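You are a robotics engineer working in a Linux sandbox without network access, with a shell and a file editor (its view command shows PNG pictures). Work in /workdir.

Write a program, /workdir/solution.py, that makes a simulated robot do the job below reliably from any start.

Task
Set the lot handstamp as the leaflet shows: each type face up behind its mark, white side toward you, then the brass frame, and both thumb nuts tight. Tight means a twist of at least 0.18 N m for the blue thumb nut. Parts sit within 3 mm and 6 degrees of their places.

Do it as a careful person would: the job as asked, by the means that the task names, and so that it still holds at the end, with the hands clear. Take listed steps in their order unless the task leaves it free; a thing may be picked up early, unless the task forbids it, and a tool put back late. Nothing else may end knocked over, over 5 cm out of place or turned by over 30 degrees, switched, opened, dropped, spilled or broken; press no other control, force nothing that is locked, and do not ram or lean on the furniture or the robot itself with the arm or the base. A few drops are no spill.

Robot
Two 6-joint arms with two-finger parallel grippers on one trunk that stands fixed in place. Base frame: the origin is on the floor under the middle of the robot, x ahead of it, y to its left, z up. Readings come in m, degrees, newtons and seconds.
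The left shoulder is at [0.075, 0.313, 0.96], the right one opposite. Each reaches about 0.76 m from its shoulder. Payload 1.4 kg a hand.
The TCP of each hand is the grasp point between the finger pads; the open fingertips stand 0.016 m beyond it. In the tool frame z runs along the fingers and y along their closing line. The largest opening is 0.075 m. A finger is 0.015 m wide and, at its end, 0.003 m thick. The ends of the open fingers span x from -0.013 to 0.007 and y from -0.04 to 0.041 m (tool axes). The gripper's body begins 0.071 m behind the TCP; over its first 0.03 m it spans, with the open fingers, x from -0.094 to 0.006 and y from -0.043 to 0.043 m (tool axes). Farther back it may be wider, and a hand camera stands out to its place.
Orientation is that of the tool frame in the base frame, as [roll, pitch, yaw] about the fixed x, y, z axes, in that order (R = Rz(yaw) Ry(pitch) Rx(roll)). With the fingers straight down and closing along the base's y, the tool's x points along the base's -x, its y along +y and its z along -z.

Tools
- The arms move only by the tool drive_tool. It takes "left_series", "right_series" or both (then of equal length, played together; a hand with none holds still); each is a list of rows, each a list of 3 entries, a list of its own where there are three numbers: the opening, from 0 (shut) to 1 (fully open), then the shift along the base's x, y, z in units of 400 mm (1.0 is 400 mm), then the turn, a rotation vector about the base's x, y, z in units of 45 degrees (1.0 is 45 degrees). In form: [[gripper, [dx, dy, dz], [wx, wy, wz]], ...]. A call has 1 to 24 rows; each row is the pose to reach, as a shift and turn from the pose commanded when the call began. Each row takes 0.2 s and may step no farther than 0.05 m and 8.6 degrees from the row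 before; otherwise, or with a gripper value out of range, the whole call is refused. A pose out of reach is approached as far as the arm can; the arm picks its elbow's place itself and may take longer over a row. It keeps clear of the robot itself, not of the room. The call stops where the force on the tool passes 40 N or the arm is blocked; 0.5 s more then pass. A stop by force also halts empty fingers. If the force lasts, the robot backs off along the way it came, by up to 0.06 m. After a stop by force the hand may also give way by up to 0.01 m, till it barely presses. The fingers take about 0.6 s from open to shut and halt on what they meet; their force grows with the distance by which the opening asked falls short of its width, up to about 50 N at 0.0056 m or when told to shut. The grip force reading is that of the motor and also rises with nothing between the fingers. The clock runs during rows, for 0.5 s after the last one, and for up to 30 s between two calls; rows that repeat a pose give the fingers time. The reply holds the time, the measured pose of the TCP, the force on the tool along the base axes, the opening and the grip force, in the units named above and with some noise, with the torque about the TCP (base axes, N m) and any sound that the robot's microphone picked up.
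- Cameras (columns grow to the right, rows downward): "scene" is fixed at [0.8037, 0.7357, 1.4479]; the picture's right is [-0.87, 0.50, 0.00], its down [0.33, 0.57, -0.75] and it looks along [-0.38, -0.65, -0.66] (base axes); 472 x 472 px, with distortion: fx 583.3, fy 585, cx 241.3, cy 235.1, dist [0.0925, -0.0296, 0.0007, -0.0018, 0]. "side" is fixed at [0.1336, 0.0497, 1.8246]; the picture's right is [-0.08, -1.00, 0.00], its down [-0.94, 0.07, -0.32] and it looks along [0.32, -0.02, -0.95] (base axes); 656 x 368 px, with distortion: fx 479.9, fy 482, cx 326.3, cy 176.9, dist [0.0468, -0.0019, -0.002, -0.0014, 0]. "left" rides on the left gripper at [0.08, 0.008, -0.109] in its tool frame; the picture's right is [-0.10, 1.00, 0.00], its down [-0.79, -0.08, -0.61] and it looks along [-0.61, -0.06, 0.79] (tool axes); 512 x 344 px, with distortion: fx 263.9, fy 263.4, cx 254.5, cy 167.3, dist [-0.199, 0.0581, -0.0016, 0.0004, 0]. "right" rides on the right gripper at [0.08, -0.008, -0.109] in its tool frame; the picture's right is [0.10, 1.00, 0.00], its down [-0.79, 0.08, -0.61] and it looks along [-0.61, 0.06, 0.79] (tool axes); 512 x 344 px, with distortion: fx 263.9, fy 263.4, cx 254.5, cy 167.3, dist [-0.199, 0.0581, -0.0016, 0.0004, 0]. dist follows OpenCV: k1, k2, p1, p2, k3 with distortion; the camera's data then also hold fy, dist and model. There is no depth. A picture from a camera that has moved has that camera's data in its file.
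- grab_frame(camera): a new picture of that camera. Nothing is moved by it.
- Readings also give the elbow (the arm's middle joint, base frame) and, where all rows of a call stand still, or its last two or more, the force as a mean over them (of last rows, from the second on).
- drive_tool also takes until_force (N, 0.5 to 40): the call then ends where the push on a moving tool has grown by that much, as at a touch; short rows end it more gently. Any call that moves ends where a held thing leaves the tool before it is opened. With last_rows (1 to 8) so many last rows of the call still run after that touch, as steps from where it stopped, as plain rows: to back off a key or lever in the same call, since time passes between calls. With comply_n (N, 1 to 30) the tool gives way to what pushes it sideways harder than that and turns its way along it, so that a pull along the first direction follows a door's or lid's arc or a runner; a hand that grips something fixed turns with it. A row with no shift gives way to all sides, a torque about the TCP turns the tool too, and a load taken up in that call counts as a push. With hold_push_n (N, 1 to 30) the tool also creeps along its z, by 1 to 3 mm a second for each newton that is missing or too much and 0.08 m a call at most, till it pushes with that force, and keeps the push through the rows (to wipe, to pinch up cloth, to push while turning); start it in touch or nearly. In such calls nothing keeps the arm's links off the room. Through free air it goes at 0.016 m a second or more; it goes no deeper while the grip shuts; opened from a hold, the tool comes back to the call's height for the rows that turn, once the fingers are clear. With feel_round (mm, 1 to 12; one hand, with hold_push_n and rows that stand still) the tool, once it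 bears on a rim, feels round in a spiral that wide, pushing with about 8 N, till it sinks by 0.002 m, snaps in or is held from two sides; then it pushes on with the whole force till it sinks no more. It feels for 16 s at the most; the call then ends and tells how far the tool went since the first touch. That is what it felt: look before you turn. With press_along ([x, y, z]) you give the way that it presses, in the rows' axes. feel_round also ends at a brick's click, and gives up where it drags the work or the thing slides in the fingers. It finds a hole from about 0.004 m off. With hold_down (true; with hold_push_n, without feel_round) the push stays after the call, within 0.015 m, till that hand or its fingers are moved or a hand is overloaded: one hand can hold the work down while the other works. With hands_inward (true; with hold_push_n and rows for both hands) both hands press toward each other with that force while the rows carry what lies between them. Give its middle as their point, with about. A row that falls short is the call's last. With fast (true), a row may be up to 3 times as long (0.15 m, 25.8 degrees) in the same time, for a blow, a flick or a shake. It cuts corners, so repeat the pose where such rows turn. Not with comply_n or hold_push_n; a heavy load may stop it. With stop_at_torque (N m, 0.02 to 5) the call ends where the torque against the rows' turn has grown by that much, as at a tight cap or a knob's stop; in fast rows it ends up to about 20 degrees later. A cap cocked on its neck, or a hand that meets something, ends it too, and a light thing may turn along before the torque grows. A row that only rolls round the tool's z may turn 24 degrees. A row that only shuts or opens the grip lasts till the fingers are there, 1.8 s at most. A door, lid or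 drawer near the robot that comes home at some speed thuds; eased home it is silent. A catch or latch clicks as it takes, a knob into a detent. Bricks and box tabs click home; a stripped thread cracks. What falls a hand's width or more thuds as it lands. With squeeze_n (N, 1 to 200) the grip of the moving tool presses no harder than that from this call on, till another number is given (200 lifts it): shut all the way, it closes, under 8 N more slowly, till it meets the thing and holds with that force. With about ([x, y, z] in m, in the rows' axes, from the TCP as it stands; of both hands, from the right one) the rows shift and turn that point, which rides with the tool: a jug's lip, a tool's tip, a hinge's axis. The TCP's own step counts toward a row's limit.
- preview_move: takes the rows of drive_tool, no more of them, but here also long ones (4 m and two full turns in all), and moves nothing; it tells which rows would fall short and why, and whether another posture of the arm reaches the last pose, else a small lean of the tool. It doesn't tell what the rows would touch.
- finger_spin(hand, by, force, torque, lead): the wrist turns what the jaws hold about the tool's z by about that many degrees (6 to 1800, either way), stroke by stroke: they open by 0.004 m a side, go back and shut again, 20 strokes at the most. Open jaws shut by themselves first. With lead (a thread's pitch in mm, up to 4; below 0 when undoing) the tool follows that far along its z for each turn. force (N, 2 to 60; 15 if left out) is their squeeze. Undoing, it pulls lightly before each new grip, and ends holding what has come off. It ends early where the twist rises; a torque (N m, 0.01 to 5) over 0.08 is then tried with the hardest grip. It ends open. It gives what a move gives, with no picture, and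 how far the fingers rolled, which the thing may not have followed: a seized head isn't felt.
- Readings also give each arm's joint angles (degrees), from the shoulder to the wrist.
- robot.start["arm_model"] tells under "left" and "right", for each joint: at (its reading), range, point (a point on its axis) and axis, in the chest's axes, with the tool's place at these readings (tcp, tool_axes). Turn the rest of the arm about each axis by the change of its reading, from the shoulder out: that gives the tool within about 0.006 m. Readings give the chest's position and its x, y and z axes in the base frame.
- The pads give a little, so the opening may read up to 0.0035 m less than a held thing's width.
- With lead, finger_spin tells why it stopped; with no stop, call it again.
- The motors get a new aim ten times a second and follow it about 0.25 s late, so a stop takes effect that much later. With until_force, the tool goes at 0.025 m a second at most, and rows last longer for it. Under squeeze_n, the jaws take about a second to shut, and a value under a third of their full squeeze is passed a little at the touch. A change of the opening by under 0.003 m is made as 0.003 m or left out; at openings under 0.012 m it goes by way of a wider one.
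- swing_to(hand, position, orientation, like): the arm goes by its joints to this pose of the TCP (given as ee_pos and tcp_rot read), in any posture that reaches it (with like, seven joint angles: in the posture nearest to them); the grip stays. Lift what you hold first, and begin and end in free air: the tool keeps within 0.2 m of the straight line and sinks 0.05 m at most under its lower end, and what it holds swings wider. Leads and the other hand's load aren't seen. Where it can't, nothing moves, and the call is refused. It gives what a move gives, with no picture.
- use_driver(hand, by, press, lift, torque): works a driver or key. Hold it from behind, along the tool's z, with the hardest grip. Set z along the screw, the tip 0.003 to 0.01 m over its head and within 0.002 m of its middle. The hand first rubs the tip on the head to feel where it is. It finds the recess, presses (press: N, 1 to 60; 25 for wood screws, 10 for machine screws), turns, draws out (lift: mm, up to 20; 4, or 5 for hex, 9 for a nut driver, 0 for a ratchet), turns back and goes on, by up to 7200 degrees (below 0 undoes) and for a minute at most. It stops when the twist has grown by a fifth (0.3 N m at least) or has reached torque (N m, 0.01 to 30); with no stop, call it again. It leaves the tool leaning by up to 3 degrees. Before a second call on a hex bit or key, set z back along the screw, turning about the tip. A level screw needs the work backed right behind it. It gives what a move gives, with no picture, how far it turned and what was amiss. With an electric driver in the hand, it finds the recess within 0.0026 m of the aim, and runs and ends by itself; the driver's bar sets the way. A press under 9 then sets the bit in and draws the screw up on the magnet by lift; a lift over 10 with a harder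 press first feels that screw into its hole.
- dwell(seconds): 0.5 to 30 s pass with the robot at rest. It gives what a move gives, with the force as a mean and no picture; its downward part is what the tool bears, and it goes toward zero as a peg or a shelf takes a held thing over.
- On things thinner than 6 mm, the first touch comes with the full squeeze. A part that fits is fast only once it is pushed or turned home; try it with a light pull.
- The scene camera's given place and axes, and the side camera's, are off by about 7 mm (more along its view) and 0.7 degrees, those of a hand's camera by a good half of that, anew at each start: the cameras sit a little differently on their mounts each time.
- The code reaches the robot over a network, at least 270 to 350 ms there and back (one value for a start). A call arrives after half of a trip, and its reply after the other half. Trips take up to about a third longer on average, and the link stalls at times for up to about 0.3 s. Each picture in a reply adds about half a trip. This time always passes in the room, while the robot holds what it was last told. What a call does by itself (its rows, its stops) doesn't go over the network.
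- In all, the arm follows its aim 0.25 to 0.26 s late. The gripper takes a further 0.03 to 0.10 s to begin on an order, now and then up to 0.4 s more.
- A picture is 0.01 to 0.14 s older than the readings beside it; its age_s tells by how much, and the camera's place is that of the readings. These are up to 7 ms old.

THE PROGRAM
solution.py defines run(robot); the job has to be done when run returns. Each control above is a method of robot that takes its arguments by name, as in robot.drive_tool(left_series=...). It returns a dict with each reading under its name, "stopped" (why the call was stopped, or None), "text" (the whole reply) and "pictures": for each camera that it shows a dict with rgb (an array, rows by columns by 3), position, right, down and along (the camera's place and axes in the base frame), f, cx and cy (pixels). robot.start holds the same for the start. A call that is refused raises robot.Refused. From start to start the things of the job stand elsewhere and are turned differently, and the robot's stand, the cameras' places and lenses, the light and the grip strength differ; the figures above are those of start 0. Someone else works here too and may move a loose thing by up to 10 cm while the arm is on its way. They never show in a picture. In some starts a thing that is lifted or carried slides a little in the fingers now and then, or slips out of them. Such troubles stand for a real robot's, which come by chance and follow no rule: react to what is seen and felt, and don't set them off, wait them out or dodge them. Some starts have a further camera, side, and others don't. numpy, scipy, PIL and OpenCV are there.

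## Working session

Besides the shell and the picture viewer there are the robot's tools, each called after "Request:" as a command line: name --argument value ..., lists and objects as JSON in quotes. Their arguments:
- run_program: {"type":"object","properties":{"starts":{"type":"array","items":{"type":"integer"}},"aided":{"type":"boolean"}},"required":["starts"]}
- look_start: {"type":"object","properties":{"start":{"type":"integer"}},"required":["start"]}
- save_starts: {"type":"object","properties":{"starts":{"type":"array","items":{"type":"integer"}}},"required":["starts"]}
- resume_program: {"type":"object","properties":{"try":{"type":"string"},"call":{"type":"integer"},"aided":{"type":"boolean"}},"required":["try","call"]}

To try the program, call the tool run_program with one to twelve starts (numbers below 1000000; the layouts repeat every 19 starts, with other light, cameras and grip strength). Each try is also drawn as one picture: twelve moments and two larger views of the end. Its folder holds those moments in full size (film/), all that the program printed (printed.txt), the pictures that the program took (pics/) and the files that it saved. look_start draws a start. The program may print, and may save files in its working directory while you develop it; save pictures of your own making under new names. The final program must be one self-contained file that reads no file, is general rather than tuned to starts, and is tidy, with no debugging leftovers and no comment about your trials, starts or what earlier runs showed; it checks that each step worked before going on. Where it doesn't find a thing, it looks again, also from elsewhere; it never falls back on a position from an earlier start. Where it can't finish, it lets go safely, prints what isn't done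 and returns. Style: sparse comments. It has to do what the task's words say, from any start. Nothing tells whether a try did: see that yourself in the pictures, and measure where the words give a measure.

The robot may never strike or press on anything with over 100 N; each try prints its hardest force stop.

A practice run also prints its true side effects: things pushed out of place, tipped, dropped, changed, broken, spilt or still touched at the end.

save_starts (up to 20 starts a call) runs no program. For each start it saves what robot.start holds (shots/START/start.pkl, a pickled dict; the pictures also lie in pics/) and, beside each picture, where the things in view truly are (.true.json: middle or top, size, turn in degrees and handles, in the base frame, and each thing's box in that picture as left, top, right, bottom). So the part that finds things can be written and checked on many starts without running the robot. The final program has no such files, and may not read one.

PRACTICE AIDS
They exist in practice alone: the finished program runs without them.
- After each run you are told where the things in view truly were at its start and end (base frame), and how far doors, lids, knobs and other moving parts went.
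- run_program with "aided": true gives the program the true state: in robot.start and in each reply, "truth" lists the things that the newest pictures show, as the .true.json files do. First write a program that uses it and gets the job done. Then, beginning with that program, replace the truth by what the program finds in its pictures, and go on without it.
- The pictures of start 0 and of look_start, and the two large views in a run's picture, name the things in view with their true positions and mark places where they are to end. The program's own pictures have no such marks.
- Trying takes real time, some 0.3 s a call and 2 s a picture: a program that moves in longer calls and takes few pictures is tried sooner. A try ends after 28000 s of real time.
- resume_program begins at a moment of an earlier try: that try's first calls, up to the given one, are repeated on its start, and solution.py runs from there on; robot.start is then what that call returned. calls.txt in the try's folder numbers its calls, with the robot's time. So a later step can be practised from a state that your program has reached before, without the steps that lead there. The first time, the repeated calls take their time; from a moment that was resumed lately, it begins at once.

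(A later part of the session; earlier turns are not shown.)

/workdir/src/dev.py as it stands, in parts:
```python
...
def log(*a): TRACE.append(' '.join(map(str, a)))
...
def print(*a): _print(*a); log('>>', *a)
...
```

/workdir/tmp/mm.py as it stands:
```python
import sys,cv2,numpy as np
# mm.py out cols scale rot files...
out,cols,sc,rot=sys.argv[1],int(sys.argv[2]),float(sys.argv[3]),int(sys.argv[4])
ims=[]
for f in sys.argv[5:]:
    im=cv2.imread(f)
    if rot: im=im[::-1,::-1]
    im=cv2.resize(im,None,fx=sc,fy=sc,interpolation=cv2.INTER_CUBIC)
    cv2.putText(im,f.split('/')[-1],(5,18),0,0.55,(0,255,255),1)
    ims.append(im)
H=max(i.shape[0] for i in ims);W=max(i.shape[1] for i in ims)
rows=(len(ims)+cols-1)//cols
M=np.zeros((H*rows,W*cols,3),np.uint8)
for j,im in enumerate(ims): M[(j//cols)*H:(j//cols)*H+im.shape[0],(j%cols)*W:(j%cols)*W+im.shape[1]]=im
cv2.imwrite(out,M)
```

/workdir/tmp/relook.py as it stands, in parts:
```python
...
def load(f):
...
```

View /workdir/tmp/v.png

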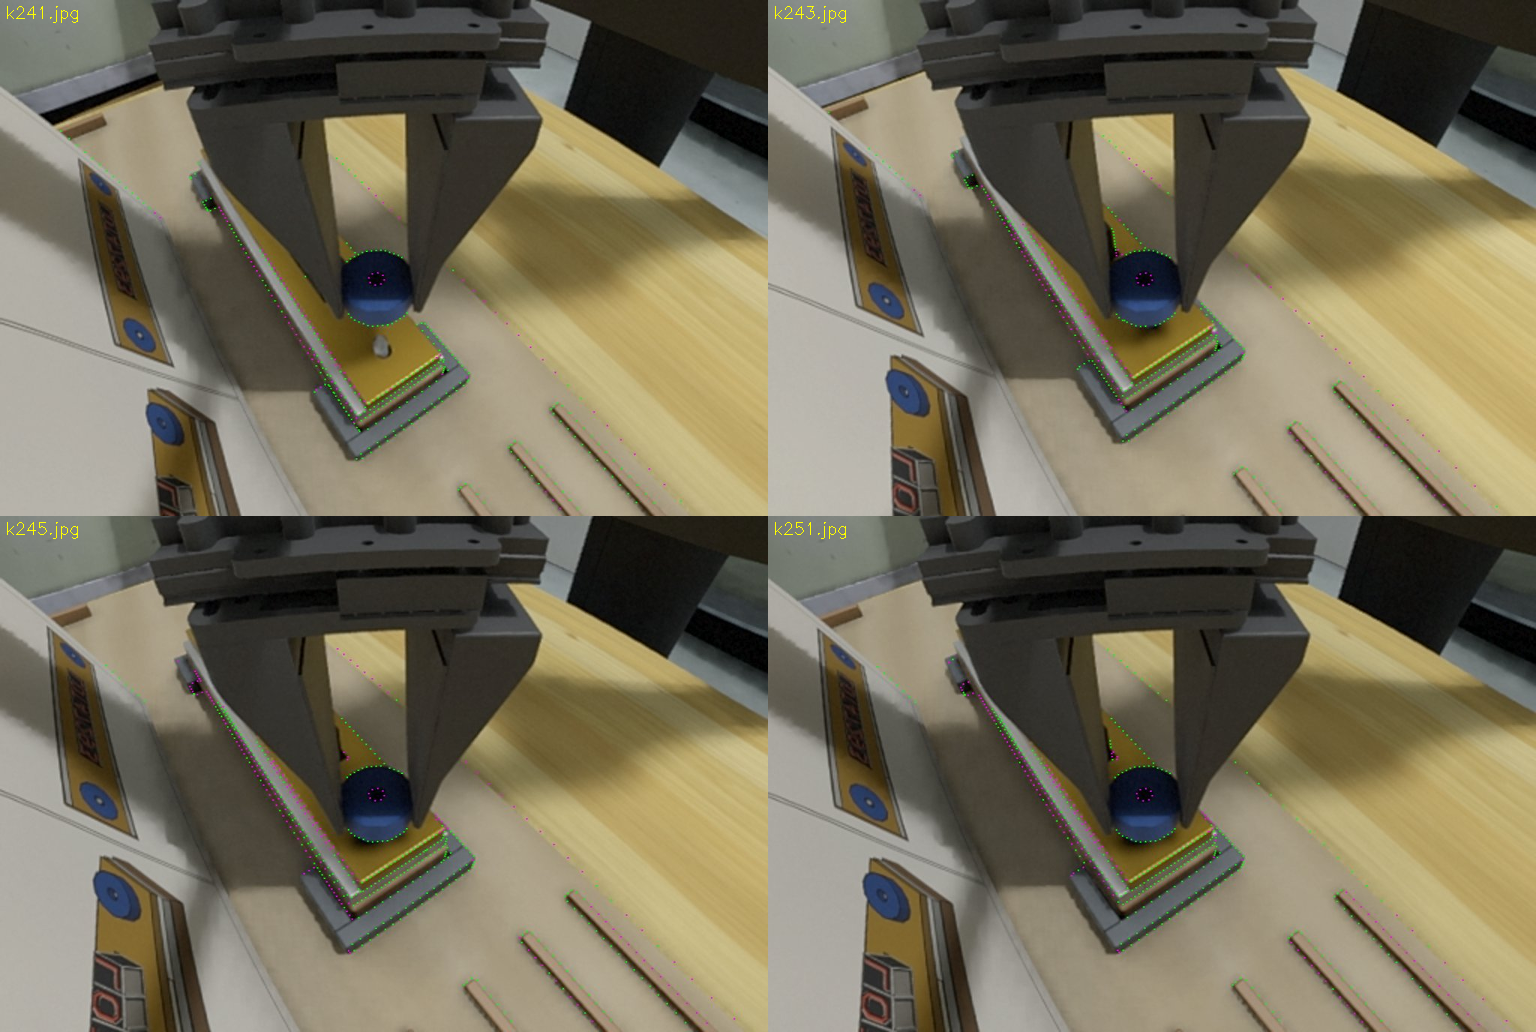

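```bash
cd /workdir; L=$(grep -n "DROP type 9" runs/057_start205/trace.txt | head -1 | cut -d: -f1); sed -n "$L,+34p" runs/057_start205/trace.txt | cut -c1-200; echo ......; L=$(grep -n "DROP" runs/057_start213/trace.txt | sed -n 2p | cut -d: -f1); sed -n "$L,+75p" runs/057_start213/trace.txt | cut -c1-200 | grep -v "^    k"
```

```text
   DROP type 9 [-114.8 267.5 46.8 | 0.2 1.7 1.0]
>> Trouble: dropped
  clear_hand
     send 3 [-112.8 265.0 85.2 | -8.6 -6.9 -88.9] F[-0.3, -0.7, 0.4] M[-0.01, 0.0, 0.02] o0.0 f5
     send 5 [-113.0 265.6 125.2 | -8.8 -6.7 -88.9] F[-0.9, -0.5, -0.7] M[0.0, -0.04, -0.02] o11.8 f0
  check_line
  view_from [-0.2 48.2 46.8] 50
    k049 l t364 0.84 [-0.8 3.5 -1.4 | 0.0 0.2 0.1] block:92/513  
  offset type 3[-0.2 48.7 16.1 | 0.0 0.0 0.0] -> -1.1
  view_from [-113.6  267.2   15. ] 90
    k050 l t368 0.78 [1.8 -2.7 0.3 | 0.1 -0.1 -0.3] block:81/185  
   spot type 0.80 TRUE 9[-182.  306.    6.] y1 t180
  view_from [-120  290   15] 90
    k051 l t373 0.77 [0.7 -0.9 0.1 | 0.1 -0.1 -0.0] block:79/158  
   spot type 1.36 type ? mid[-181.4  306.5    6.2] t67 TRUE 9[-182.  306.    6.] y1 t180
   stock +type ?[-197.7 307.0 -0.8 | 97.3 -0.0 147.7]
  view_from [-180.5  306.4    6.6] 55 None 263.3 0
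    k052 l t380 0.77 [2.1 -0.6 0.8 | 0.0 -0.3 0.0] block:72/24 ?:21/18  
   spot type 0.80 TRUE 9[-182.  306.    6.] y1 t180
   stock -type ?[-197.7 307.0 -0.8 | 97.3 -0.0 147.7]
  view_from [-10 290  15] 90
    k053 l t391 0.83 [-1.0 3.2 0.6 | 0.2 0.2 0.1] block:80/85  
   spot type 0.80 TRUE 9[-182.  306.    6.] y1 t180
  view_from [-120  145   15] 90
    k054 l t395 0.83 [0.6 0.8 -0.8 | 0.0 0.2 0.2] block:74/174  
   spot type 0.80 TRUE 9[-182.  306.    6.] y1 t180
  view_from [-10 145  15] 90
    k055 l t403 0.86 [-1.6 -0.9 -0.1 | 0.0 0.1 -0.2] block:75/400  
   spot type 0.80 TRUE 9[-182.  306.    6.] y1 t180
  view_from [45 60 15] 90
    k056 l t413 0.89 [1.0 1.8 -0.9 | 0.1 0.1 0.1] block:90/460  
   spot type 0.80 TRUE 9[-182.  306.    6.] y1 t180
  view_from [-120    0   15] 90
    k057 l t424 0.84 [0.8 0.6 -2.3 | 0.3 0.1 0.1] block:90/277  
   spot type 0.80 TRUE 9[-182.  306.    6.] y1 t180
......
   DROP type 7 [-23.5 212.5 48.2 | -0.2 -0.1 0.1]
>> Trouble: dropped
  clear_hand
     send 3 [-23.6 212.5 82.7 | -15.9 -15.6 -88.7] F[-0.3, 0.7, -0.3] M[0.0, 0.01, 0.01] o0.0 f10
     send 4 [-24.0 213.0 122.5 | -15.9 -15.4 -88.6] F[-0.5, 0.1, -0.8] M[0.0, -0.02, 0.01] o12.1 f0
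  check_line
  view_from [-0.2 35.  46.6] 50
  offset type 3[-0.2 49.3 15.9 | -0.0 0.1 0.0] -> -0.2
  offset type 9[-0.1 35.7 15.9 | -0.0 0.1 0.0] -> 0.4
  offset type 2[-0.1 21.6 15.9 | -0.0 0.1 0.0] -> 0.5
  view_from [-23.6 213.2  15. ] 90
   spot type 1.36 type ? mid[ 37.1 217.4  12.7] t109 TRUE 7[ 36. 217.  12.] y1 t90
   stock +type ?[20.3 217.0 18.4 | -145.7 -2.7 -104.5]
  view_from [ 38.  217.5  12.4] 55 None 93.1 0
   spot type 1.41 type ? mid[ 36.9 217.1  12.1] t90 TRUE 7[ 36. 217.  12.] y1 t90
   stock -type ?[18.9 216.9 18.4 | -146.7 -3.1 -102.4] +type ?[19.1 216.9 12.1 | -1.2 90.0 -0.3]
  view_from [ 37.8 217.1  12.1] 55 None 87.8 4
   spot type 1.32 type ? mid[ 36.9 217.1  12.1] t90! TRUE 7[ 36. 217.  12.] y1 t90
   stock -type ?[19.3 216.9 12.2 | -1.0 89.4 0.8] +type ?[19.1 216.9 12.2 | -1.3 90.3 -0.1]!
  pick left type ?[19.1 216.9 12.2 | -1.3 90.3 -0.1] y0 t125 c9.0
     send 2 [32.5 216.7 26.7 | -2.3 -37.5 0.7] F[0.4, -0.2, 0.1] M[0.0, 0.01, -0.02] o13.3 f16
  put left [-120.6 14.8 1.3 | 51.4 89.1 -43.7]
>> Trouble: a pose was out of reach
  clear_hand
     send 3 [-111.2 214.5 74.5 | -2.3 -37.4 0.9] F[1.1, 0.5, -0.5] M[0.0, 0.02, 0.0] o13.3 f16
     send 6 [-110.8 214.4 116.6 | -2.5 -37.6 1.0] F[1.6, 0.1, -0.9] M[-0.01, 0.01, -0.05] o13.3 f16
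  put left [-103.4 -25.2 1.3 | 99.2 57.3 -84.3]
  check_line
  view_from [-0.1 35.6 46.7] 50
  offset type 3[-0.1 49.6 15.9 | -0.0 0.1 0.0] -> 0.0
  offset type 9[-0.1 35.8 15.9 | -0.0 0.1 0.0] -> 0.5
  offset type 2[-0.1 21.8 15.9 | -0.0 0.1 0.0] -> 0.7
  view_from [-114.4  -39.3   -1. ] 55 None 160.1 0
   spot type 1.30 type ? mid[-114.2  -39.4   -0.6] t102! TRUE 7[-113.  -39.   -2.] y240 t100
   stock -type ?[-104.7 -24.1 1.3 | 99.5 56.0 -83.5] +type ?[-106.3 -23.9 3.0 | 100.1 57.6 -79.0]!
  pick right type ?[-106.3 -23.9 3.0 | 100.1 57.6 -79.0] y180 t55 c9.0
     send 2 [-117.7 -52.2 6.9 | 24.2 -41.4 56.1] F[-0.3, -0.3, 0.1] M[0.02, 0.0, -0.01] o13.4 f16
  put right [-56.0 0.0 0.0 | 0.0 0.0 -60.0]
  view_from [-55.7   0.4  18.7] 55 None -60.1 0
   stock +type 7[-55.9 0.6 -0.0 | -0.1 0.0 -59.7]!
  pick left type 7[-55.9 0.6 -0.0 | -0.1 0.0 -59.7] y-90 t25 c3.2
     send 2 [-59.2 1.3 31.9 | -33.0 -7.9 -147.6] F[-0.3, 0.0, 0.8] M[-0.02, 0.0, -0.01] o15.5 f16
     settle 1.5 [1.3 -1.2 3.7 | -0.1 -0.1 -0.1] F[-1.1, 0.5, -0.2] M[0.02, 0.04, 0.0] o15.5 f16
     work [-0.1 7.5 17.1 | -0.3 4.3 -0.1] F[2.4, -1.1, 2.9] M[0.03, 0.0, -0.01] o15.5 f16
     work [1.4 8.8 16.1 | -0.9 -0.2 0.0] F[1.2, -1.5, 0.8] M[0.03, 0.04, 0.03] o15.5 f17
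  offset type 7[-0.1 8.3 15.9 | -0.0 0.1 0.0] -> 1.4
done add_type clock 634 cpu 59
```

```bash
cd /workdir; L=$(grep -n "DROP type T" runs/057_start219/trace.txt | head -1 | cut -d: -f1); sed -n "$L,+60p" runs/057_start219/trace.txt | cut -c1-170; echo ....; L=$(grep -n "type L would not" runs/057_start226/trace.txt | head -1 | cut -d: -f1); sed -n "$((L-42)),+56p" runs/057_start226/trace.txt | cut -c1-220
```

```text
   DROP type T [-6.2 -25.1 59.1 | -0.1 4.6 0.1]
>> Trouble: dropped
  clear_hand
     send 3 [-2.9 -34.5 94.8 | 26.5 -19.7 86.6] F[0.6, 0.2, 0.1] M[0.02, -0.01, -0.01] o0.0 f1
  check_line
  view_from [-0.2 21.9 46.8] 50
    k105 r t709 0.89 [-1.7 0.7 -0.5 | -0.2 -0.2 -0.1] block:88/328  
  offset type 3[-0.1 49.9 16.2 | 0.0 0.1 0.0] -> 0.1
  offset type 9[-0.1 35.5 16.2 | 0.0 0.1 0.0] -> -0.1
  offset type 2[-0.1 22.1 16.1 | 0.0 0.1 0.0] -> 0.7
  offset type 7[-0.1 8.3 16.1 | 0.0 0.1 0.0] -> 1.1
  offset type 4[-0.1 -5.5 16.1 | 0.0 0.1 0.0] -> 1.5
  view_from [ -4.3 -25.1  15. ] 90
    k106 r t713 0.86 [-0.7 0.9 0.5 | -0.0 -0.2 0.2] block:88/437  
   spot type 0.96 type ? mid[ 20.3 -20.5  43.8] t170 TRUE T[45. -5.  7.] y256 t90
   stock +type ?[18.0 -18.6 61.3 | 172.3 16.1 10.5]
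  view_from [ 20.4 -20.6  42.9] 55 None 101.1 0
    k107 r t719 0.81 [-0.1 1.0 -0.4 | 0.2 -0.1 0.1] block:84/278 ?:13/23  
   spot type 1.06 type ? mid[ 41.3 -15.7  25.2] t115 TRUE T[45. -5.  7.] y256 t90
   stock -type ?[18.0 -18.6 61.3 | 172.3 16.1 10.5] +type ?[25.4 -18.3 32.7 | -99.8 72.3 -55.0]
  view_from [ 42.1 -15.5  24.8] 55 None 103.2 0
    k108 l t737 0.79 [0.1 -0.7 1.1 | -0.0 -0.3 0.1] block:88/297 ?:9/29  
   spot type 0.84 type ? mid[35.3 -3.5 16.2] t71 TRUE T[45. -5.  7.] y256 t90
   stock -type ?[25.4 -18.3 32.7 | -99.8 72.3 -55.0] +type ?[52.0 -4.1 10.4 | 5.8 -70.9 -11.4]
  view_from [34.4 -3.5 16.5] 55 None 236.7 0
    k109 l t751 0.87 [-0.4 0.8 -1.1 | 0.2 -0.1 0.0] block:90/452 7:80/40 4:86/59  
   spot type 0.83 type ? mid[37.2 -5.9 15.6] t90 TRUE T[45. -5.  7.] y256 t90
   stock -type ?[52.0 -4.1 10.4 | 5.8 -70.9 -11.4] +type ?[54.1 -11.2 15.5 | -9.2 -89.9 -18.1]
  view_from [36.3 -5.6 15.6] 55 None 253.6 8
    k110 r t776 0.84 [0.4 0.4 0.5 | 0.0 -0.2 -0.0] block:97/382 4:78/59  
   spot type 0.80 type ? mid[ 36.7 -10.5  14.4] t91 TRUE T[45. -5.  7.] y256 t90
  view_from [ 35.7 -10.3  14.4] 55 None 334.7 12
    k111 l t797 0.86 [-0.0 -0.9 1.4 | 0.0 -0.3 -0.2] block:90/457 2:72/70 3:80/97 7:72/44 9:71/82 4:66/50  
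   spot type 0.80 type ? mid[ 36.7 -10.5  14.4] t91 TRUE T[45. -5.  7.] y256 t90
  view_from [-10   0  15] 90
    k112 l t812 0.88 [0.7 1.4 -0.8 | 0.0 0.1 0.2] block:91/396  
   spot type 0.80 type ? mid[ 36.7 -10.5  14.4] t91 TRUE T[45. -5.  7.] y256 t90
  view_from [ 45 -60  15] 90
    k113 l t827 0.83 [1.0 1.3 -0.5 | 0.1 -0.0 0.3] block:92/266  
   spot type 0.80 TRUE T[45. -5.  7.] y256 t90
   stock -type ?[53.7 -15.4 14.7 | -8.3 -91.0 -16.9]
  view_from [45 60 15] 90
    k114 l t843 0.84 [-1.3 -2.4 0.6 | -0.2 0.1 -0.5] block:89/435  
   spot type 0.80 TRUE T[45. -5.  7.] y256 t90
  view_from [-120    0   15] 90
    k115 l t859 0.76 [1.4 0.0 -0.8 | 0.2 0.0 0.1] block:75/271  
   spot type 0.80 TRUE T[45. -5.  7.] y256 t90
  view_from [ -10 -145   15] 90
    k116 l t863 0.86 [0.5 1.1 -0.7 | 0.0 -0.1 0.1] block:91/274  
   spot type 0.80 TRUE T[45. -5.  7.] y256 t90
  view_from [-120 -145   15] 90
    k117 l t866 0.72 [0.2 0.7 -1.1 | 0.2 0.2 -0.2] block:63/90  
   spot type 0.80 TRUE T[45. -5.  7.] y256 t90
  view_from [-10 145  15] 90
    k118 l t875 0.75 [0.1 -2.8 1.7 | -0.3 -0.1 -0.2] block:73/347  
   spot type 0.80 TRUE T[45. -5.  7.] y256 t90
  view_from [ 120 -160   15] 90
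    k119 r t885 0.88 [-0.0 -2.1 0.2 | 0.2 -0.0 -0.3] block:98/197  
   spot type 0.80 TRUE T[45. -5.  7.] y256 t90
  view_from [-120  145   15] 90
    k120 r t899 0.80 [-1.0 -0.4 -0.7 | -0.5 0.1 0.3] block:77/119  
....
  clear_hand
     send 4 [-117.3 -52.6 80.8 | 24.0 -22.7 90.3] F[-0.5, -1.0, -1.0] M[0.03, -0.02, 0.0] o30.4 f0
  check_line
  view_from [ 0.1  8.2 46.7] 50
    k154 r t1000 0.86 [-1.5 1.7 0.5 | -0.1 -0.6 -0.1] block:81/293  
  offset type 3[0.1 49.6 15.9 | 0.0 0.1 -0.0] -> -0.2
  offset type 9[0.1 35.7 15.9 | 0.0 0.1 -0.0] -> 0.1
  offset type 2[0.1 21.7 15.9 | 0.0 0.1 -0.0] -> 0.3
  offset type 7[0.0 8.5 15.9 | 0.0 0.1 -0.0] -> 1.3
  offset type 4[0.0 -5.7 15.9 | 0.0 0.1 -0.0] -> 1.3
  offset type T[0.0 -19.3 15.9 | 0.0 0.1 -0.0] -> 1.9
  offset type O[0.0 -33.2 15.9 | 0.0 0.1 -0.0] -> 2.2
  view_from [-116.3  -42.6    6.7] 55 None 2.2 0
    k155 r t1005 0.73 [0.5 -0.5 -0.7 | -0.2 0.0 0.0] block:83/160 L:58/78  
  pick left type L[-115.5 -42.3 -12.0 | -0.1 -0.0 4.3] y-90 t25 c2.3
    k156 l t1016 0.88 [2.0 0.5 0.2 | -0.2 -0.1 0.1] block:88/222 L:85/97  
    k157 l t1020 0.85 [0.2 -0.0 -0.6 | -0.1 0.2 -0.0] block:86/235 L:74/101  
     send 2 [-118.7 -41.0 20.9 | -19.3 -19.5 -86.4] F[-1.5, 1.4, 1.6] M[0.04, -0.01, 0.04] o15.6 f19
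    k158 l t1025 0.84 [0.8 -0.5 -0.5 | -0.1 0.0 -0.1] block:76/208 L:93/58  
    k159 l t1027 0.88 [-0.4 -0.3 -0.4 | 0.1 0.0 0.1] block:86/216 L:75/61 held [-119.4 -42.2 31.3 | -0.5 0.4 1.9]  TRUE[ 0.2  0.  -0. ] y0 t1/1
    k160 l t1031 0.75 [-1.5 -1.1 1.2 | -0.1 0.1 -0.3] block:91/153 T:63/48 O:53/71 L:81/59 held [-4.7 -53.0 61.1 | 0.5 4.1 -0.3]  TRUE[ 0.5 -0.9 -0.8] y0 t4/4
     settle 1.5 [1.3 -0.1 3.0 | -0.3 -0.3 0.1] F[1.3, -0.8, -0.1] M[-0.01, 0.0, 0.01] o15.6 f20
    k161 l t1035 0.77 [-0.1 0.3 -0.2 | -0.1 -0.1 -0.1] block:88/154 2:64/79 7:64/60 4:59/54 T:59/48 O:66/47 L:69/43 held [-3.4 -51.2 28.7 | 1.7 4.3 -0.4] SLID [1.2 0.0 2.7 | 0.0 -0.0 -0.0]  TRUE[0.1 1.7 0.6] y0 t5/5
     work [0.7 -49.6 17.1 | -0.6 4.4 -0.1] F[2.0, -0.9, 0.5] M[0.07, 0.0, 0.0] o15.6 f19
     work [1.4 -48.9 16.4 | -1.6 -0.3 -0.2] F[1.6, -3.0, 0.6] M[0.03, 0.08, 0.05] o15.6 f20
    k162 l t1049 0.70 [-0.8 -2.0 0.1 | -0.1 0.1 -0.1] block:43/164 2:66/94 7:78/69 9:66/105 4:74/59 T:56/39 O:100/19 L:100/14 held [0.6 -50.6 16.3 | -2.5 -0.1 -0.3]  TRUE[0.4 1.9 0.9] y0 t3/2
    k163 l t1052 0.75 [1.5 2.4 -0.0 | 0.0 -0.0 0.1] block:85/145 2:67/71 7:63/57 4:62/54 T:72/43 O:76/40 L:63/52 held [-0.7 -48.8 33.4 | 0.9 4.0 0.1]  TRUE[0.5 1.1 0.9] y-0 t4/4
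     work [0.5 -49.7 17.0 | -0.5 4.3 -0.1] F[2.6, -1.8, 1.8] M[0.0, 0.04, 0.0] o15.6 f19
     work [1.7 -48.7 16.1 | -1.1 -0.4 -0.2] F[1.2, -1.3, 1.8] M[0.02, 0.06, 0.02] o15.6 f19
    k164 l t1066 0.72 [-1.0 -1.9 -0.1 | 0.1 0.0 -0.0] block:50/161 2:66/94 7:73/71 9:66/102 4:75/65 T:69/39 O:100/22 L:62/15 held [0.7 -50.4 15.8 | -1.8 -0.3 -0.3]  TRUE[0.4 1.9 0.5] y0 t2/2
    k165 l t1069 0.77 [0.3 0.4 0.4 | -0.0 -0.0 -0.2] block:94/155 2:65/78 7:63/57 4:59/53 T:71/42 O:92/40 L:75/48 held [-1.7 -49.7 32.5 | 0.8 3.9 -0.1]  TRUE[0.5 1.9 0.8] y0 t4/4
     work [0.1 -50.2 17.4 | -0.8 4.6 0.1] F[1.9, -1.9, 1.0] M[0.0, 0.06, -0.03] o15.6 f19
     work [1.3 -49.5 16.2 | -1.5 -0.3 -0.3] F[1.6, -2.8, 1.6] M[0.03, 0.04, 0.01] o15.6 f19
    k166 l t1084 0.66 [-0.8 -1.6 -0.3 | 0.0 0.0 -0.0] block:38/157 2:68/99 7:80/73 9:68/104 4:67/64 T:73/40 O:90/21 L:62/15 held [0.7 -50.6 15.9 | -2.0 -0.1 -0.4]  TRUE[0.3 2.  0.4] y-1 t3/2
    k167 l t1087 0.76 [0.6 1.1 0.4 | -0.0 -0.0 0.0] block:92/146 2:64/78 7:66/55 4:64/52 T:72/37 O:96/39 L:63/49 held [-1.4 -49.5 33.0 | 0.5 3.9 -0.1]  TRUE[0.1 1.7 0.3] y0 t4/4
     work [-0.6 -51.1 16.9 | -1.1 4.4 -0.4] F[1.1, -1.7, 2.5] M[-0.01, 0.03, -0.02] o15.6 f19
     work [1.3 -49.7 15.9 | -1.4 -0.2 -0.1] F[1.2, -2.4, 0.7] M[0.03, 0.04, -0.01] o15.6 f19
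    k168 l t1102 0.68 [-0.9 -1.4 -0.1 | 0.0 0.0 -0.1] block:47/154 2:66/97 7:73/72 9:69/100 4:83/65 T:75/41 O:100/24 L:62/15 held [0.7 -50.7 15.6 | -2.2 -0.1 -0.1]  TRUE[0.4 2.1 0.6] y0 t3/2
    k169 l t1105 0.77 [0.6 1.3 0.7 | -0.0 0.0 0.1] block:93/152 2:66/77 7:52/56 4:58/52 T:68/45 O:89/40 L:70/46 held [-1.8 -48.2 32.2 | 1.0 4.0 0.1]  TRUE[0.6 1.5 0.1] y-0 t4/4
     work [-0.4 -51.0 17.3 | -1.2 4.7 -0.2] F[1.3, -1.5, 1.6] M[0.02, 0.04, 0.02] o15.6 f19
     work [1.1 -49.4 15.5 | -1.6 -0.4 -0.0] F[-1.4, -0.8, 1.0] M[0.08, 0.02, 0.06] o15.6 f19
    k170 l t1121 0.77 [-0.6 -1.4 0.4 | -0.0 -0.1 0.0] block:54/153 2:70/97 7:76/72 9:76/108 4:82/62 T:84/38 O:93/18 L:62/15 held [0.8 -50.5 15.8 | -2.2 -0.3 -0.1]  TRUE[0.3 1.8 0.5] y0 t3/2
>> Trouble: the type L would not go into the slot
  clear_hand
     send 3 [0.3 -47.3 50.1 | -21.5 -21.9 -88.2] F[0.3, 0.1, 0.2] M[0.09, -0.01, 0.02] o15.6 f19
     send 4 [-0.5 -46.2 88.0 | -21.4 -21.6 -88.2] F[-0.3, 0.0, -1.1] M[-0.01, 0.0, 0.01] o15.6 f19
    k171 l t1126 0.73 [0.5 0.8 -0.8 | -0.0 0.0 -0.0] block:91/156 7:63/43 4:64/40 T:71/38 O:47/59 L:81/59 held [-0.0 -48.7 54.1 | -3.0 -0.1 -0.0] SLID [-1.2 -0.0 -2.7 | 0.0 -0.0 0.0]  TRUE[ 0.  -0.3  0.1] y0 t3/3
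  put left [-112.0 0.0 -12.0 | 0.0 0.0 0.0]
    k172 l t1130 0.86 [-0.2 -1.1 -0.7 | -0.0 0.1 0.0] block:89/260 L:76/60 held [-113.1 -0.5 21.8 | 0.0 0.2 0.0]  TRUE[0.1 0.5 0.4] y-0 t1/0
    k173 l t1137 0.82 [-0.1 -0.2 0.2 | 0.1 0.1 0.1] block:88/262 L:69/91  
  check_line
  view_from [ 0.1  8.2 46.7] 50
    k174 l t1142 0.89 [-1.6 -0.4 0.7 | 0.3 -0.1 -0.2] block:89/386  
  offset type 3[0.1 49.6 15.9 | 0.0 0.1 0.0] -> -0.1
  offset type 9[0.1 36.1 15.9 | 0.0 0.1 0.0] -> 0.5
  offset type 2[0.1 22.0 15.9 | 0.0 0.1 0.0] -> 0.7
  offset type 7[0.1 8.6 15.9 | 0.0 0.1 0.0] -> 1.5
```

```bash
cd /workdir; python tmp/mm.py tmp/v.png 3 0.5 0 runs/057_start219/k{106,107,108,109,110,111}.jpg runs/057_start205/k{050,051,052}.jpg; grep -n "stock +type 9\|no way" runs/057_start205/trace.txt | head -5;  L=$(grep -n "DROP type 4" runs/057_start213/trace.txt | head -1 | cut -d: -f1); sed -n "$L,+50p" runs/057_start213/trace.txt | cut -c1-170 | grep -v "^    k\|offset\|check_line" | tail -22; grep -B7 "something holds" runs/057_start226/trace.txt | cut -c1-220; sed -n 56,87p src/d_arm.py;  sed -n 165,210p src/d_arm.py; sed -n 250,300p src/d_arm.py
```

```text
187:>> Trouble: no way to take the type 9
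322:>> Trouble: no way to take the type 9
333:>> Trouble: no way to take the type 9
344:>> Trouble: no way to take the type 9
355:>> Trouble: no way to take the type 9
   stock +type ?[-188.2 104.9 24.1 | -55.2 -158.1 -31.1]
  view_from [-188.9  112.2    6.9] 55 None 233.9 0
   spot type 1.35 type ? mid[-185.5  110.8   -4.2] t89 TRUE 4[-185.  110.   -5.] y49 t90
   stock -type ?[-188.2 104.9 24.1 | -55.2 -158.1 -31.1] +type ?[-172.2 99.1 -4.6 | -81.9 -38.9 36.4]
  view_from [-186.3  111.5   -4.2] 55 None 228.5 4
  view_from [-186.3  111.5   -4.2] 55 None 318.5 8
  view_from [-186.3  111.5   -4.2] 55 None 408.5 12
  view_from [-120  145   15] 90
   spot type 1.37 type ? mid[-185.4  110.8   -4.3] t88! TRUE 4[-185.  110.   -5.] y49 t90
   stock -type ?[-172.4 99.0 -4.9 | -83.3 -37.7 37.7] +type ?[-172.1 99.0 -4.8 | -81.9 -38.5 37.1]!
  pick right type ?[-172.1 99.0 -4.8 | -81.9 -38.5 37.1] y90 t45 c6.1
>> Trouble: a pose was out of reach
  clear_hand
     send 3 [-152.3 91.8 110.0 | -46.4 19.6 121.9] F[-0.2, -1.6, -0.4] M[0.03, -0.01, 0.0] o30.1 f0
  view_from [ 0.  28.8 46.6] 50
  pick right type ?[-172.1 99.0 -4.8 | -81.9 -38.5 37.1] y90 t45 c6.1
>> Trouble: a pose was out of reach
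  clear_hand
     send 3 [-163.2 98.1 96.1 | -41.2 9.4 107.7] F[0.1, 1.7, 0.2] M[0.01, -0.02, 0.05] o29.9 f0
  view_from [ 0.  28.8 46.7] 50
  pick left type ?[-172.1 99.0 -4.8 | -81.9 -38.5 37.1] y-90 t40 c4.3
>> Trouble: a pose was out of reach
done fit_nut clock 1743 cpu 9
checkpoint c742 call 742
  pick right nut[24.9 -264.8 -0.4 | -0.2 -0.2 11.0] y-60 t0 c0.0
    k222 r t1752 0.69 [-1.2 1.4 1.6 | 0.4 0.2 0.3] nut:90/60  
     settle 2 [-5.6 1.1 -0.2 | 0.1 0.6 0.1] F[-1.0, -0.1, 0.6] M[-0.01, -0.01, 0.0] o40.5 f0
    k223 r t1759 0.65 [0.0 0.4 -1.3 | 0.3 0.0 0.2] nut:76/61  
     settle 1.2 [-7.3 3.5 -1.0 | -0.0 0.7 0.1] F[0.0, 0.4, -0.3] M[0.01, -0.01, 0.06] o40.5 f0
>> Trouble: something holds the right hand back
        pivots, axes = np.stack(pivots, -2), np.stack(axes, -2)
        J = np.concatenate([np.cross(axes, T[..., None, :3, 3] - pivots), axes], -1)
        return T, np.swapaxes(J, -1, -2)

    def inverse(self, goals, q):
        """Joint angles for tool poses in the base frame, and how far they miss."""
        q = np.broadcast_to(q, goals.shape[:-2] + (6,)).copy()
        scale = np.array([1, 1, 1, 200, 200, 200])
        for _ in range(30):
            T, J = self.forward(q)
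            miss, J = gap(goals, T) * scale, J * scale[:, None]
            if np.abs(miss).max() < 0.01:
                break
            Jt = np.swapaxes(J, -1, -2)
            step = solve(Jt @ J + 20 * np.eye(6), Jt @ miss[..., None])[..., 0]
            q = np.clip(q + step / np.maximum(np.abs(step).max(-1, keepdims=True) / 0.5, 1), *self.limits)
        return q, norm(miss, axis=-1)

    def joints_for(self, goals):
        """True joint angles for tool poses in the work frame, and a measure of the room left to the arm's limits."""
        goals = inv(self.base) @ goals
        q = np.tile(np.array([0, 30, 95, 45, 90, 0]) * DEG, goals.shape[:-2] + (1,))
        out = carried(goals, WRIST[None])[..., 0, :] - self.pivots[0]
        heading = np.arctan2(out[..., 1], out[..., 0])
        facing = np.arctan2(-goals[..., 1, 0], -goals[..., 0, 0])
        q[..., 0] = -self.mirror * heading
        q[..., 5] = np.clip(self.mirror * ((facing - heading + np.pi) % (2 * np.pi) - np.pi), -2, 2)
        q, miss = self.inverse(goals, q)
        readings = q - self.error(q)
        to_limit = np.minimum(readings - self.limits[0], self.limits[1] - readings).min(-1)
        return q, np.where(miss < 0.5, np.minimum(2 * (readings[..., 2] - LEAST_BEND), 4 * to_limit) / DEG, -miss)

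        view = View(picture, self.tool @ self.mount)
        view.hide_hand(self.tool, self.opening)
        return view

    def send(self, aims, openings, may_stop=False, **options):
        """Drives through these joint aims, and tells whether it got to their end."""
        openings = np.broadcast_to(openings, len(aims))
        for first in range(0, len(aims), 24):
            steps = gap(self.forward(aims[first:first + 24])[0], self.forward(self.aim)[0])
            rows = [[float(np.clip(o / FULL_OPENING, 0, 1)), (s[:3] / 400).tolist(), (s[3:] / DEG / 45).tolist()]
                    for s, o in zip(steps, openings[first:])]
            self.read(self.robot.drive_tool(**{self.side + '_series': rows}, **options))
            self.aim, self.asked = aims[first:first + 24][-1], openings[first:first + 24][-1]
            stopped = self.reply['stopped'] or next((why for sign, why in MISHAPS if sign in self.reply['text']), None)
            if stopped:
                self.aim_anew()
                if not may_stop:
                    raise Trouble(stopped)
                return False
            if self.held and not may_stop and self.opening < self.way.width - 6:
                raise Trouble('the %s has slipped out of the fingers' % self.held.name)
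        return True

    def aim_anew(self):
        """Sets the commanded pose, which a stop leaves unknown, to where the arm is."""
        self.sag = np.zeros(6)
        self.aim = self.reading + self.bias(self.reading)
        T = self.forward(self.aim)[0]
        with contextlib.suppress(self.robot.Refused):
            self.read(self.robot.swing_to(hand=self.side, position=(T[:3, 3] / 1000).tolist(),
                                          orientation=Rotation.from_matrix(T[:3, :3]).as_euler('xyz', True).tolist(),
                                          like=np.insert(self.aim / DEG, 2, 0).tolist()))

    def follow(self, path, opening=None, **options):
        """Follows true joint angles, leading each joint by the lag of its friction."""
        path = path - self.error(path)
        lead = np.clip(self.aim - self.reading - self.bias(self.reading), -PLAY / 2, PLAY / 2)
        aims, last = [], self.reading
        for q in path:
            share = np.clip(np.abs(q - last) / (0.15 * DEG), 0, 1)
            lead = lead + share * (np.sign(q - last) * PLAY / 2 - lead)
            aims.append(q + lead)
            last = q
        aims = self.in_rows(np.array(aims) + self.bias(path))
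        return self.send(aims, self.asked if opening is None else opening, **options)


    def way_along(self, path):
        """The way from the first joint angles to each, in mm; turns and swings of the joints count too."""
        tools = self.forward(path)[0]
        steps = gap(tools[1:], tools[:-1])
        sizes = norm(steps[:, :3], axis=1), 250 * norm(steps[:, 3:], axis=1), 380 * np.abs(np.diff(path, axis=0))[:, :4].max(1)
        return np.r_[0, np.cumsum(np.max(sizes, 0) + 1e-6)]

    def line(self, start, goal, pace, ease=True):
        """True joint angles along a straight move, about `pace` mm to a row."""
        step = gap(goal, start)
        n = int(self.way_along(self.inverse(inv(self.base) @ np.array([start, goal]), self.joints)[0])[1] / pace) + 1 + ease
        shares = np.arange(1, n + 1) / n
        if ease:
            shares = np.sin(shares * np.pi / 2)
        return self.inverse(inv(self.base) @ np.array([nudged(start, step * s) for s in shares]), self.joints)[0]

    def paced(self, knots, pace=32):
        """True joint angles along a way through some knots, slow at both ends."""
        fine = np.vstack([np.linspace(a, b, 12, endpoint=False) for a, b in zip(knots, knots[1:])] + [knots[-1:]])
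        way = self.way_along(fine)
        ends = np.minimum([0.3 * pace, 0.15 * pace, 0.7 * pace], way[-1] * np.array([0.25, 0.1, 0.3]))
        middle = way[-1] - ends[0] - ends[2]
        stops = np.r_[ends[0] + np.linspace(0, middle, int(middle / pace) + 2), way[-1] - ends[1], way[-1]]
        return np.transpose([np.interp(stops, way, joint) for joint in fine.T])

    def slide(self, goal, pace=20, **options):
        return self.follow(self.line(self.tool, goal, pace), **options)

    def settle(self, goal, within, tries=3):
        """Repeats small moves till the readings put the tool at the goal."""
        miss = 0
        for _ in range(tries):
            if miss > 3:
                self.tremble([goal] * 2, fade=4)
            else:
                self.slide(goal)
            miss = np.abs(gap(goal, self.tool)[:3]).max()
            if miss < within:
                break
        if miss > 7:
            raise Trouble('something holds the %s hand back' % self.side)

    def aim_for(self, tool):
        q = self.joints_for(tool)[0]
        return q - self.error(q) + self.bias(q)

    def set_opening(self, opening, rows=2, **options):
        return self.send(np.tile(self.aim, (rows, 1)), opening, **options)
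```

View /workdir/tmp/v.png

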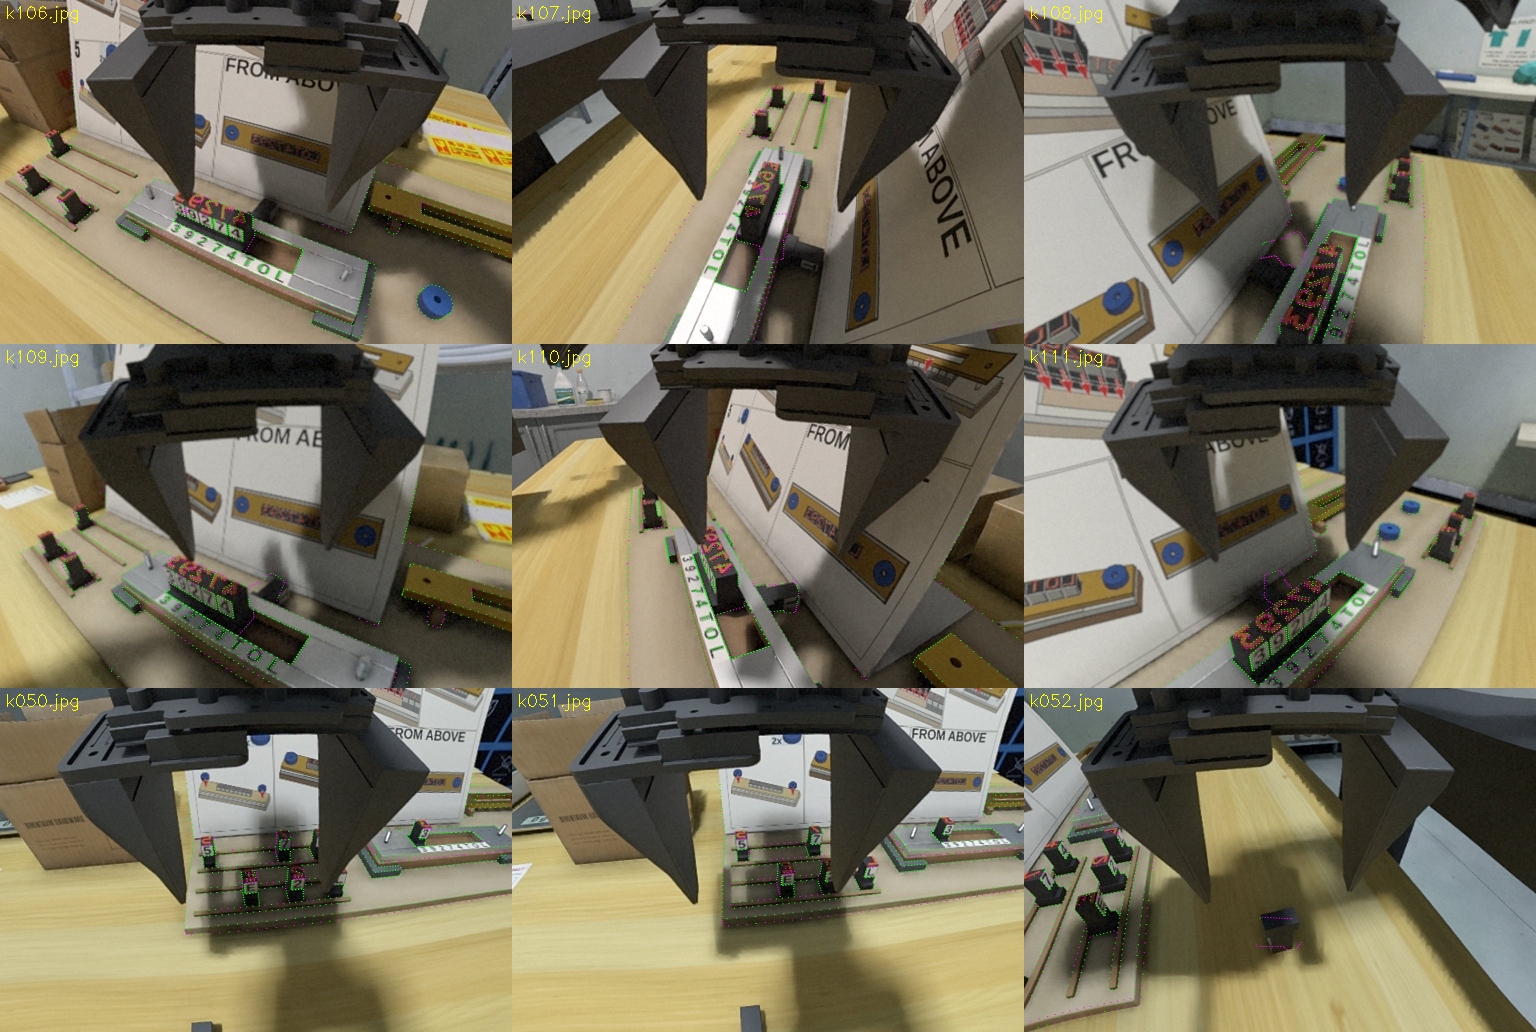

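```bash
cd /workdir; python - <<'E'
import pickle,re
L=pickle.load(open('runs/057_start213/log.pkl','rb'))
n=0
for i,(k,kw,r) in enumerate(L):
    t=r.get('text','')
    if 'out of reach' in t or 'itself' in t:
        side='left' if 'left_series' in kw else 'right'
        print(i,k,[l for l in t.split('\n') if 'reach' in l or 'itself' in l],r[side+'_ee_pos'],r[side+'_tcp_rot'],r[side+'_joint angles']); n+=1
        if n>4: break
L=pickle.load(open('runs/057_start226/log.pkl','rb'))
for i,(k,kw,r) in enumerate(L):
    t=r.get('text','')
    if k=='swing_to' or 'out of reach' in t or r.get('stopped'): print(i,k,kw.get('hand'),(r.get('stopped') or '')[:60],r['clock'])
for i in range(742,752):
    k,kw,r=L[i]; print(i,k,[(a,len(b)) for a,b in kw.items()],r['clock'],r.get('right_ee_pos'),r.get('right_joint angles'),r['text'].split('\n')[0][:150])
E
sed -n 1,40p src/d_arm.py; sed -n 88,135p src/d_arm.py; sed -n 211,222p src/d_arm.py
```

```text
215 drive_tool ["left hand out of reach, approached as far as the arm can: row 8 (row 8: the arm would meet the robot's body; short by 0.018 m and 0.0 degrees)"] [0.3199, 0.1657, 0.7949] [-177.3, 36.5, -177.7] [33.2, 6.2, 0.0, 152.0, -10.6, 107.8, 29.4]
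300 drive_tool ["left hand out of reach, approached as far as the arm can: row 7 (row 7: the arm would meet the robot's body; short by 0.005 m and 8.0 degrees)"] [0.2254, 0.0914, 0.8002] [-177.8, 1.6, 96.1] [54.5, 20.6, 0.0, 124.3, 34.8, 87.3, -29.3]
302 drive_tool ["left hand out of reach, approached as far as the arm can: row 2 (row 2: the arm would meet the robot's body; short by 0.003 m and 8.0 degrees)"] [0.2259, 0.091, 0.7997] [-177.8, 1.9, 96.5] [54.4, 20.6, 0.0, 124.4, 34.5, 87.2, -29.2]
304 drive_tool ["left hand out of reach, approached as far as the arm can: row 2 (row 2: the arm would meet the robot's body; short by 0.006 m and 9.0 degrees)"] [0.2253, 0.0912, 0.7998] [-178.0, 1.7, 97.4] [54.5, 20.6, 0.0, 124.4, 34.5, 87.4, -28.1]
310 drive_tool ["right hand out of reach, approached as far as the arm can: row 2 (row 2: the arm would meet the robot's body; short by 0.034 m and 6.0 degrees)"] [0.2763, 0.0502, 0.8014] [-176.6, -41.5, -51.2] [75.4, 68.9, 0.0, 56.0, 79.9, 124.5, -47.0]
56 swing_to left  121.7
73 swing_to left  154.8
207 swing_to left  448.0
300 swing_to right  690.4
367 swing_to right  864.3
415 swing_to left  963.0
429 swing_to right  994.4
479 swing_to left  1122.7
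610 drive_tool None stopped in row 12 (left hand): the torque grew by the amount 1407.2
611 swing_to left  1408.2
648 drive_tool None stopped in row 10 (left hand): the torque grew by the amount 1520.3
649 swing_to left  1521.4
680 drive_tool None stopped in row 4 (left hand): the torque grew by the amount  1609.7
681 swing_to left  1610.8
752 swing_to right  1766.9
765 swing_to right  1785.8
785 swing_to right  1821.2
821 drive_tool None stopped in row 8 (right hand): the torque grew by the amount 1899.7
822 swing_to right  1900.8
846 drive_tool None stopped in row 4 (right hand): the torque grew by the amount 1970.2
847 swing_to right  1971.3
865 drive_tool None stopped in row 8 (right hand): the torque grew by the amount 2022.0
866 swing_to right  2023.0
884 drive_tool None stopped in row 3 (right hand): the torque grew by the amount 2073.3
885 swing_to right  2074.4
911 drive_tool None stopped in row 9 (right hand): the torque grew by the amount 2125.7
912 swing_to right  2126.9
938 drive_tool None stopped in row 4 (right hand): the torque grew by the amount 2175.0
939 swing_to right  2176.1
965 drive_tool None stopped in row 10 (right hand): the torque grew by the amoun 2225.6
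966 swing_to right  2226.8
986 drive_tool None stopped in row 7 (right hand): the torque grew by the amount 2257.6
987 swing_to right  2258.8
1007 drive_tool None stopped in row 3 (right hand): the torque grew by the amount 2287.8
1008 swing_to right  2288.9
1028 drive_tool None stopped in row 7 (right hand): the torque grew by the amount 2318.7
1029 swing_to right  2319.8
1096 swing_to right  2417.6
742 drive_tool [('left_series', 17)] 1747.2 [0.2361, -0.4845, 0.9525] [-40.3, 2.3, 0.0, 108.3, 67.8, 89.8, -38.5] clock: 1747.2
743 drive_tool [('right_series', 16)] 1751.7 [0.5123, -0.2092, 0.7862] [6.4, 55.3, 0.0, 67.8, 55.0, 89.1, 57.2] clock: 1751.7
# -------------------------------------------------------------------- arms

JOINTS = [0, 1, 3, 4, 5, 6]
PLAY = np.array([0.45, 1.55, 1.1, 0.9, 0.7, 0.7]) * DEG
BACKLASH = 0.14 * DEG
STIFFNESS = np.array([80, 80, 80, 10, 10, 10]) * 1000.0
TREMBLE = PLAY * (1, 1, -1, 1, 1, 1)
DOWN = np.diag([-1.0, 1.0, -1.0])
FULL_OPENING = 75.0
WRIST = np.array([-44.0, 0, -166])
# The arm follows badly with its elbow straighter than this.
LEAST_BEND = 35 * DEG
MISHAPS = ('out of reach', 'a pose was out of reach'), ('leant on', 'the arm touched something')


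class Arm:
    """One arm with its camera. Its joint offsets and its place are learnt from what it sees."""

    def __init__(self, robot, side):
        self.robot, self.side = robot, side
        self.mirror = 1 if side == 'left' else -1
        model = robot.start['arm_model'][side]
        chest = np.array(robot.start['chest position'])
        self.zero = np.radians(model['at'])[JOINTS]
        self.limits = np.radians(model['range'])[JOINTS].T
        self.pivots = (np.array(model['point'])[JOINTS] + chest) * 1000
        self.axes = unit(np.array(model['axis'])[JOINTS])
        self.zero_pose = pose((np.array(model['tcp']) + chest) * 1000,
                              Rotation.from_matrix(np.transpose(model['tool_axes'])).as_matrix())
        self.base = pose()
        self.errors = np.zeros((3, 6))
        self.doubt = np.diag(np.r_[30, 30, 30, DEG * np.r_[0.4, 0.4, 2, 1, 1.2, 1.2, 4, 3, 3, 0, 3, 3, 3, 0, 0],
                                   np.full(6, BACKLASH)] ** 2)
        self.reading = self.zero
        self.held = self.way = self.tint = None
        # The held thing in the tool frame: as it was taken, after it has slid, and as last seen.
        self.taken = self.anchor = self.grip = None
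        self.read(robot.start)
        self.aim, self.sag, self.burden = self.reading.copy(), np.zeros(6), 0
        self.asked = self.opening
    def motor_rims(self, tool):
        """Points round the wrist motor, which stands out from the hand on the side away from the shoulder."""
        wrist = carried(tool, WRIST[None])[0]
        out = unit(np.cross(tool[:3, 2], np.cross(Z, wrist - carried(self.base, self.pivots[:1])[0])))
        angles = np.arange(12)[:, None] * 30 * DEG
        rim = 33 * (np.cos(angles) * tool[:3, 2] + np.sin(angles) * np.cross(out, tool[:3, 2]))
        return np.vstack([wrist + far * out + rim for far in (45, 65, 85)])

    def tools_at(self, q):
        return self.base @ self.forward(q)[0]

    def weight_arms(self, q):
        """The lever of the hand's weight about each joint, in m."""
        return -self.forward(q)[1][..., 2, :] / 1000

    def error(self, q):
        """How far the true joint angles lie beyond their readings."""
        offsets, flex, slack = self.errors
        return offsets + flex * self.weight_arms(q) + slack

    @property
    def joints(self):
        return self.reading + self.error(self.reading + self.errors[0])

    @property
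    def tool(self):
        return self.tools_at(self.joints)

    def read(self, reply):
        self.reply = reply
        T = pose(np.array(reply[self.side + '_ee_pos']) * 1000,
                 Rotation.from_euler('xyz', reply[self.side + '_tcp_rot'], degrees=True).as_matrix())
        reading = self.inverse(T, np.radians(reply[self.side + '_joint angles'])[JOINTS])[0]
        moved, self.reading = np.abs(reading - self.reading), reading
        self.opening = reply[self.side + '_opening'] * 1000
        kept = np.r_[np.ones(18), np.exp(-moved / (0.5 * DEG))]
        self.errors[2] *= kept[18:]
        self.doubt = self.doubt * np.outer(kept, kept) + np.diag(
            np.r_[np.zeros(6), 1e-5 * (moved.mean() + 2 * moved), np.zeros(6), (1 - kept[18:] ** 2) * BACKLASH ** 2])
        self.carry()
        return reply

    def carry(self):
        if self.held:
            self.held.T = self.tool @ self.grip

    def sensitivity(self):
        """How the camera's pose changes with what is learnt."""
    def bias(self, q, force=(0, 0, 0)):
        """How far the aims must lie beyond these joint angles to bear the load and push with a force."""
        force = (np.asarray(force, float) + Z * self.burden) @ self.base[:3, :3]
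        return self.sag + (force[..., None, :] @ self.forward(q)[1][..., :3, :])[..., 0, :] / STIFFNESS

    def unload(self):
        """Leaves the weight of the held thing to what it rests on."""
        aim = self.aim - self.bias(self.reading)
        self.burden = 0
        self.send(np.linspace(self.aim, aim + self.sag, 5)[1:], self.asked)

    def tremble(self, tools, forces=(0, 0, 0), strength=1.0, fade=8):Traceback (most recent call last):
  File "<stdin>", line 15, in <module>
KeyError: 'clock'
```

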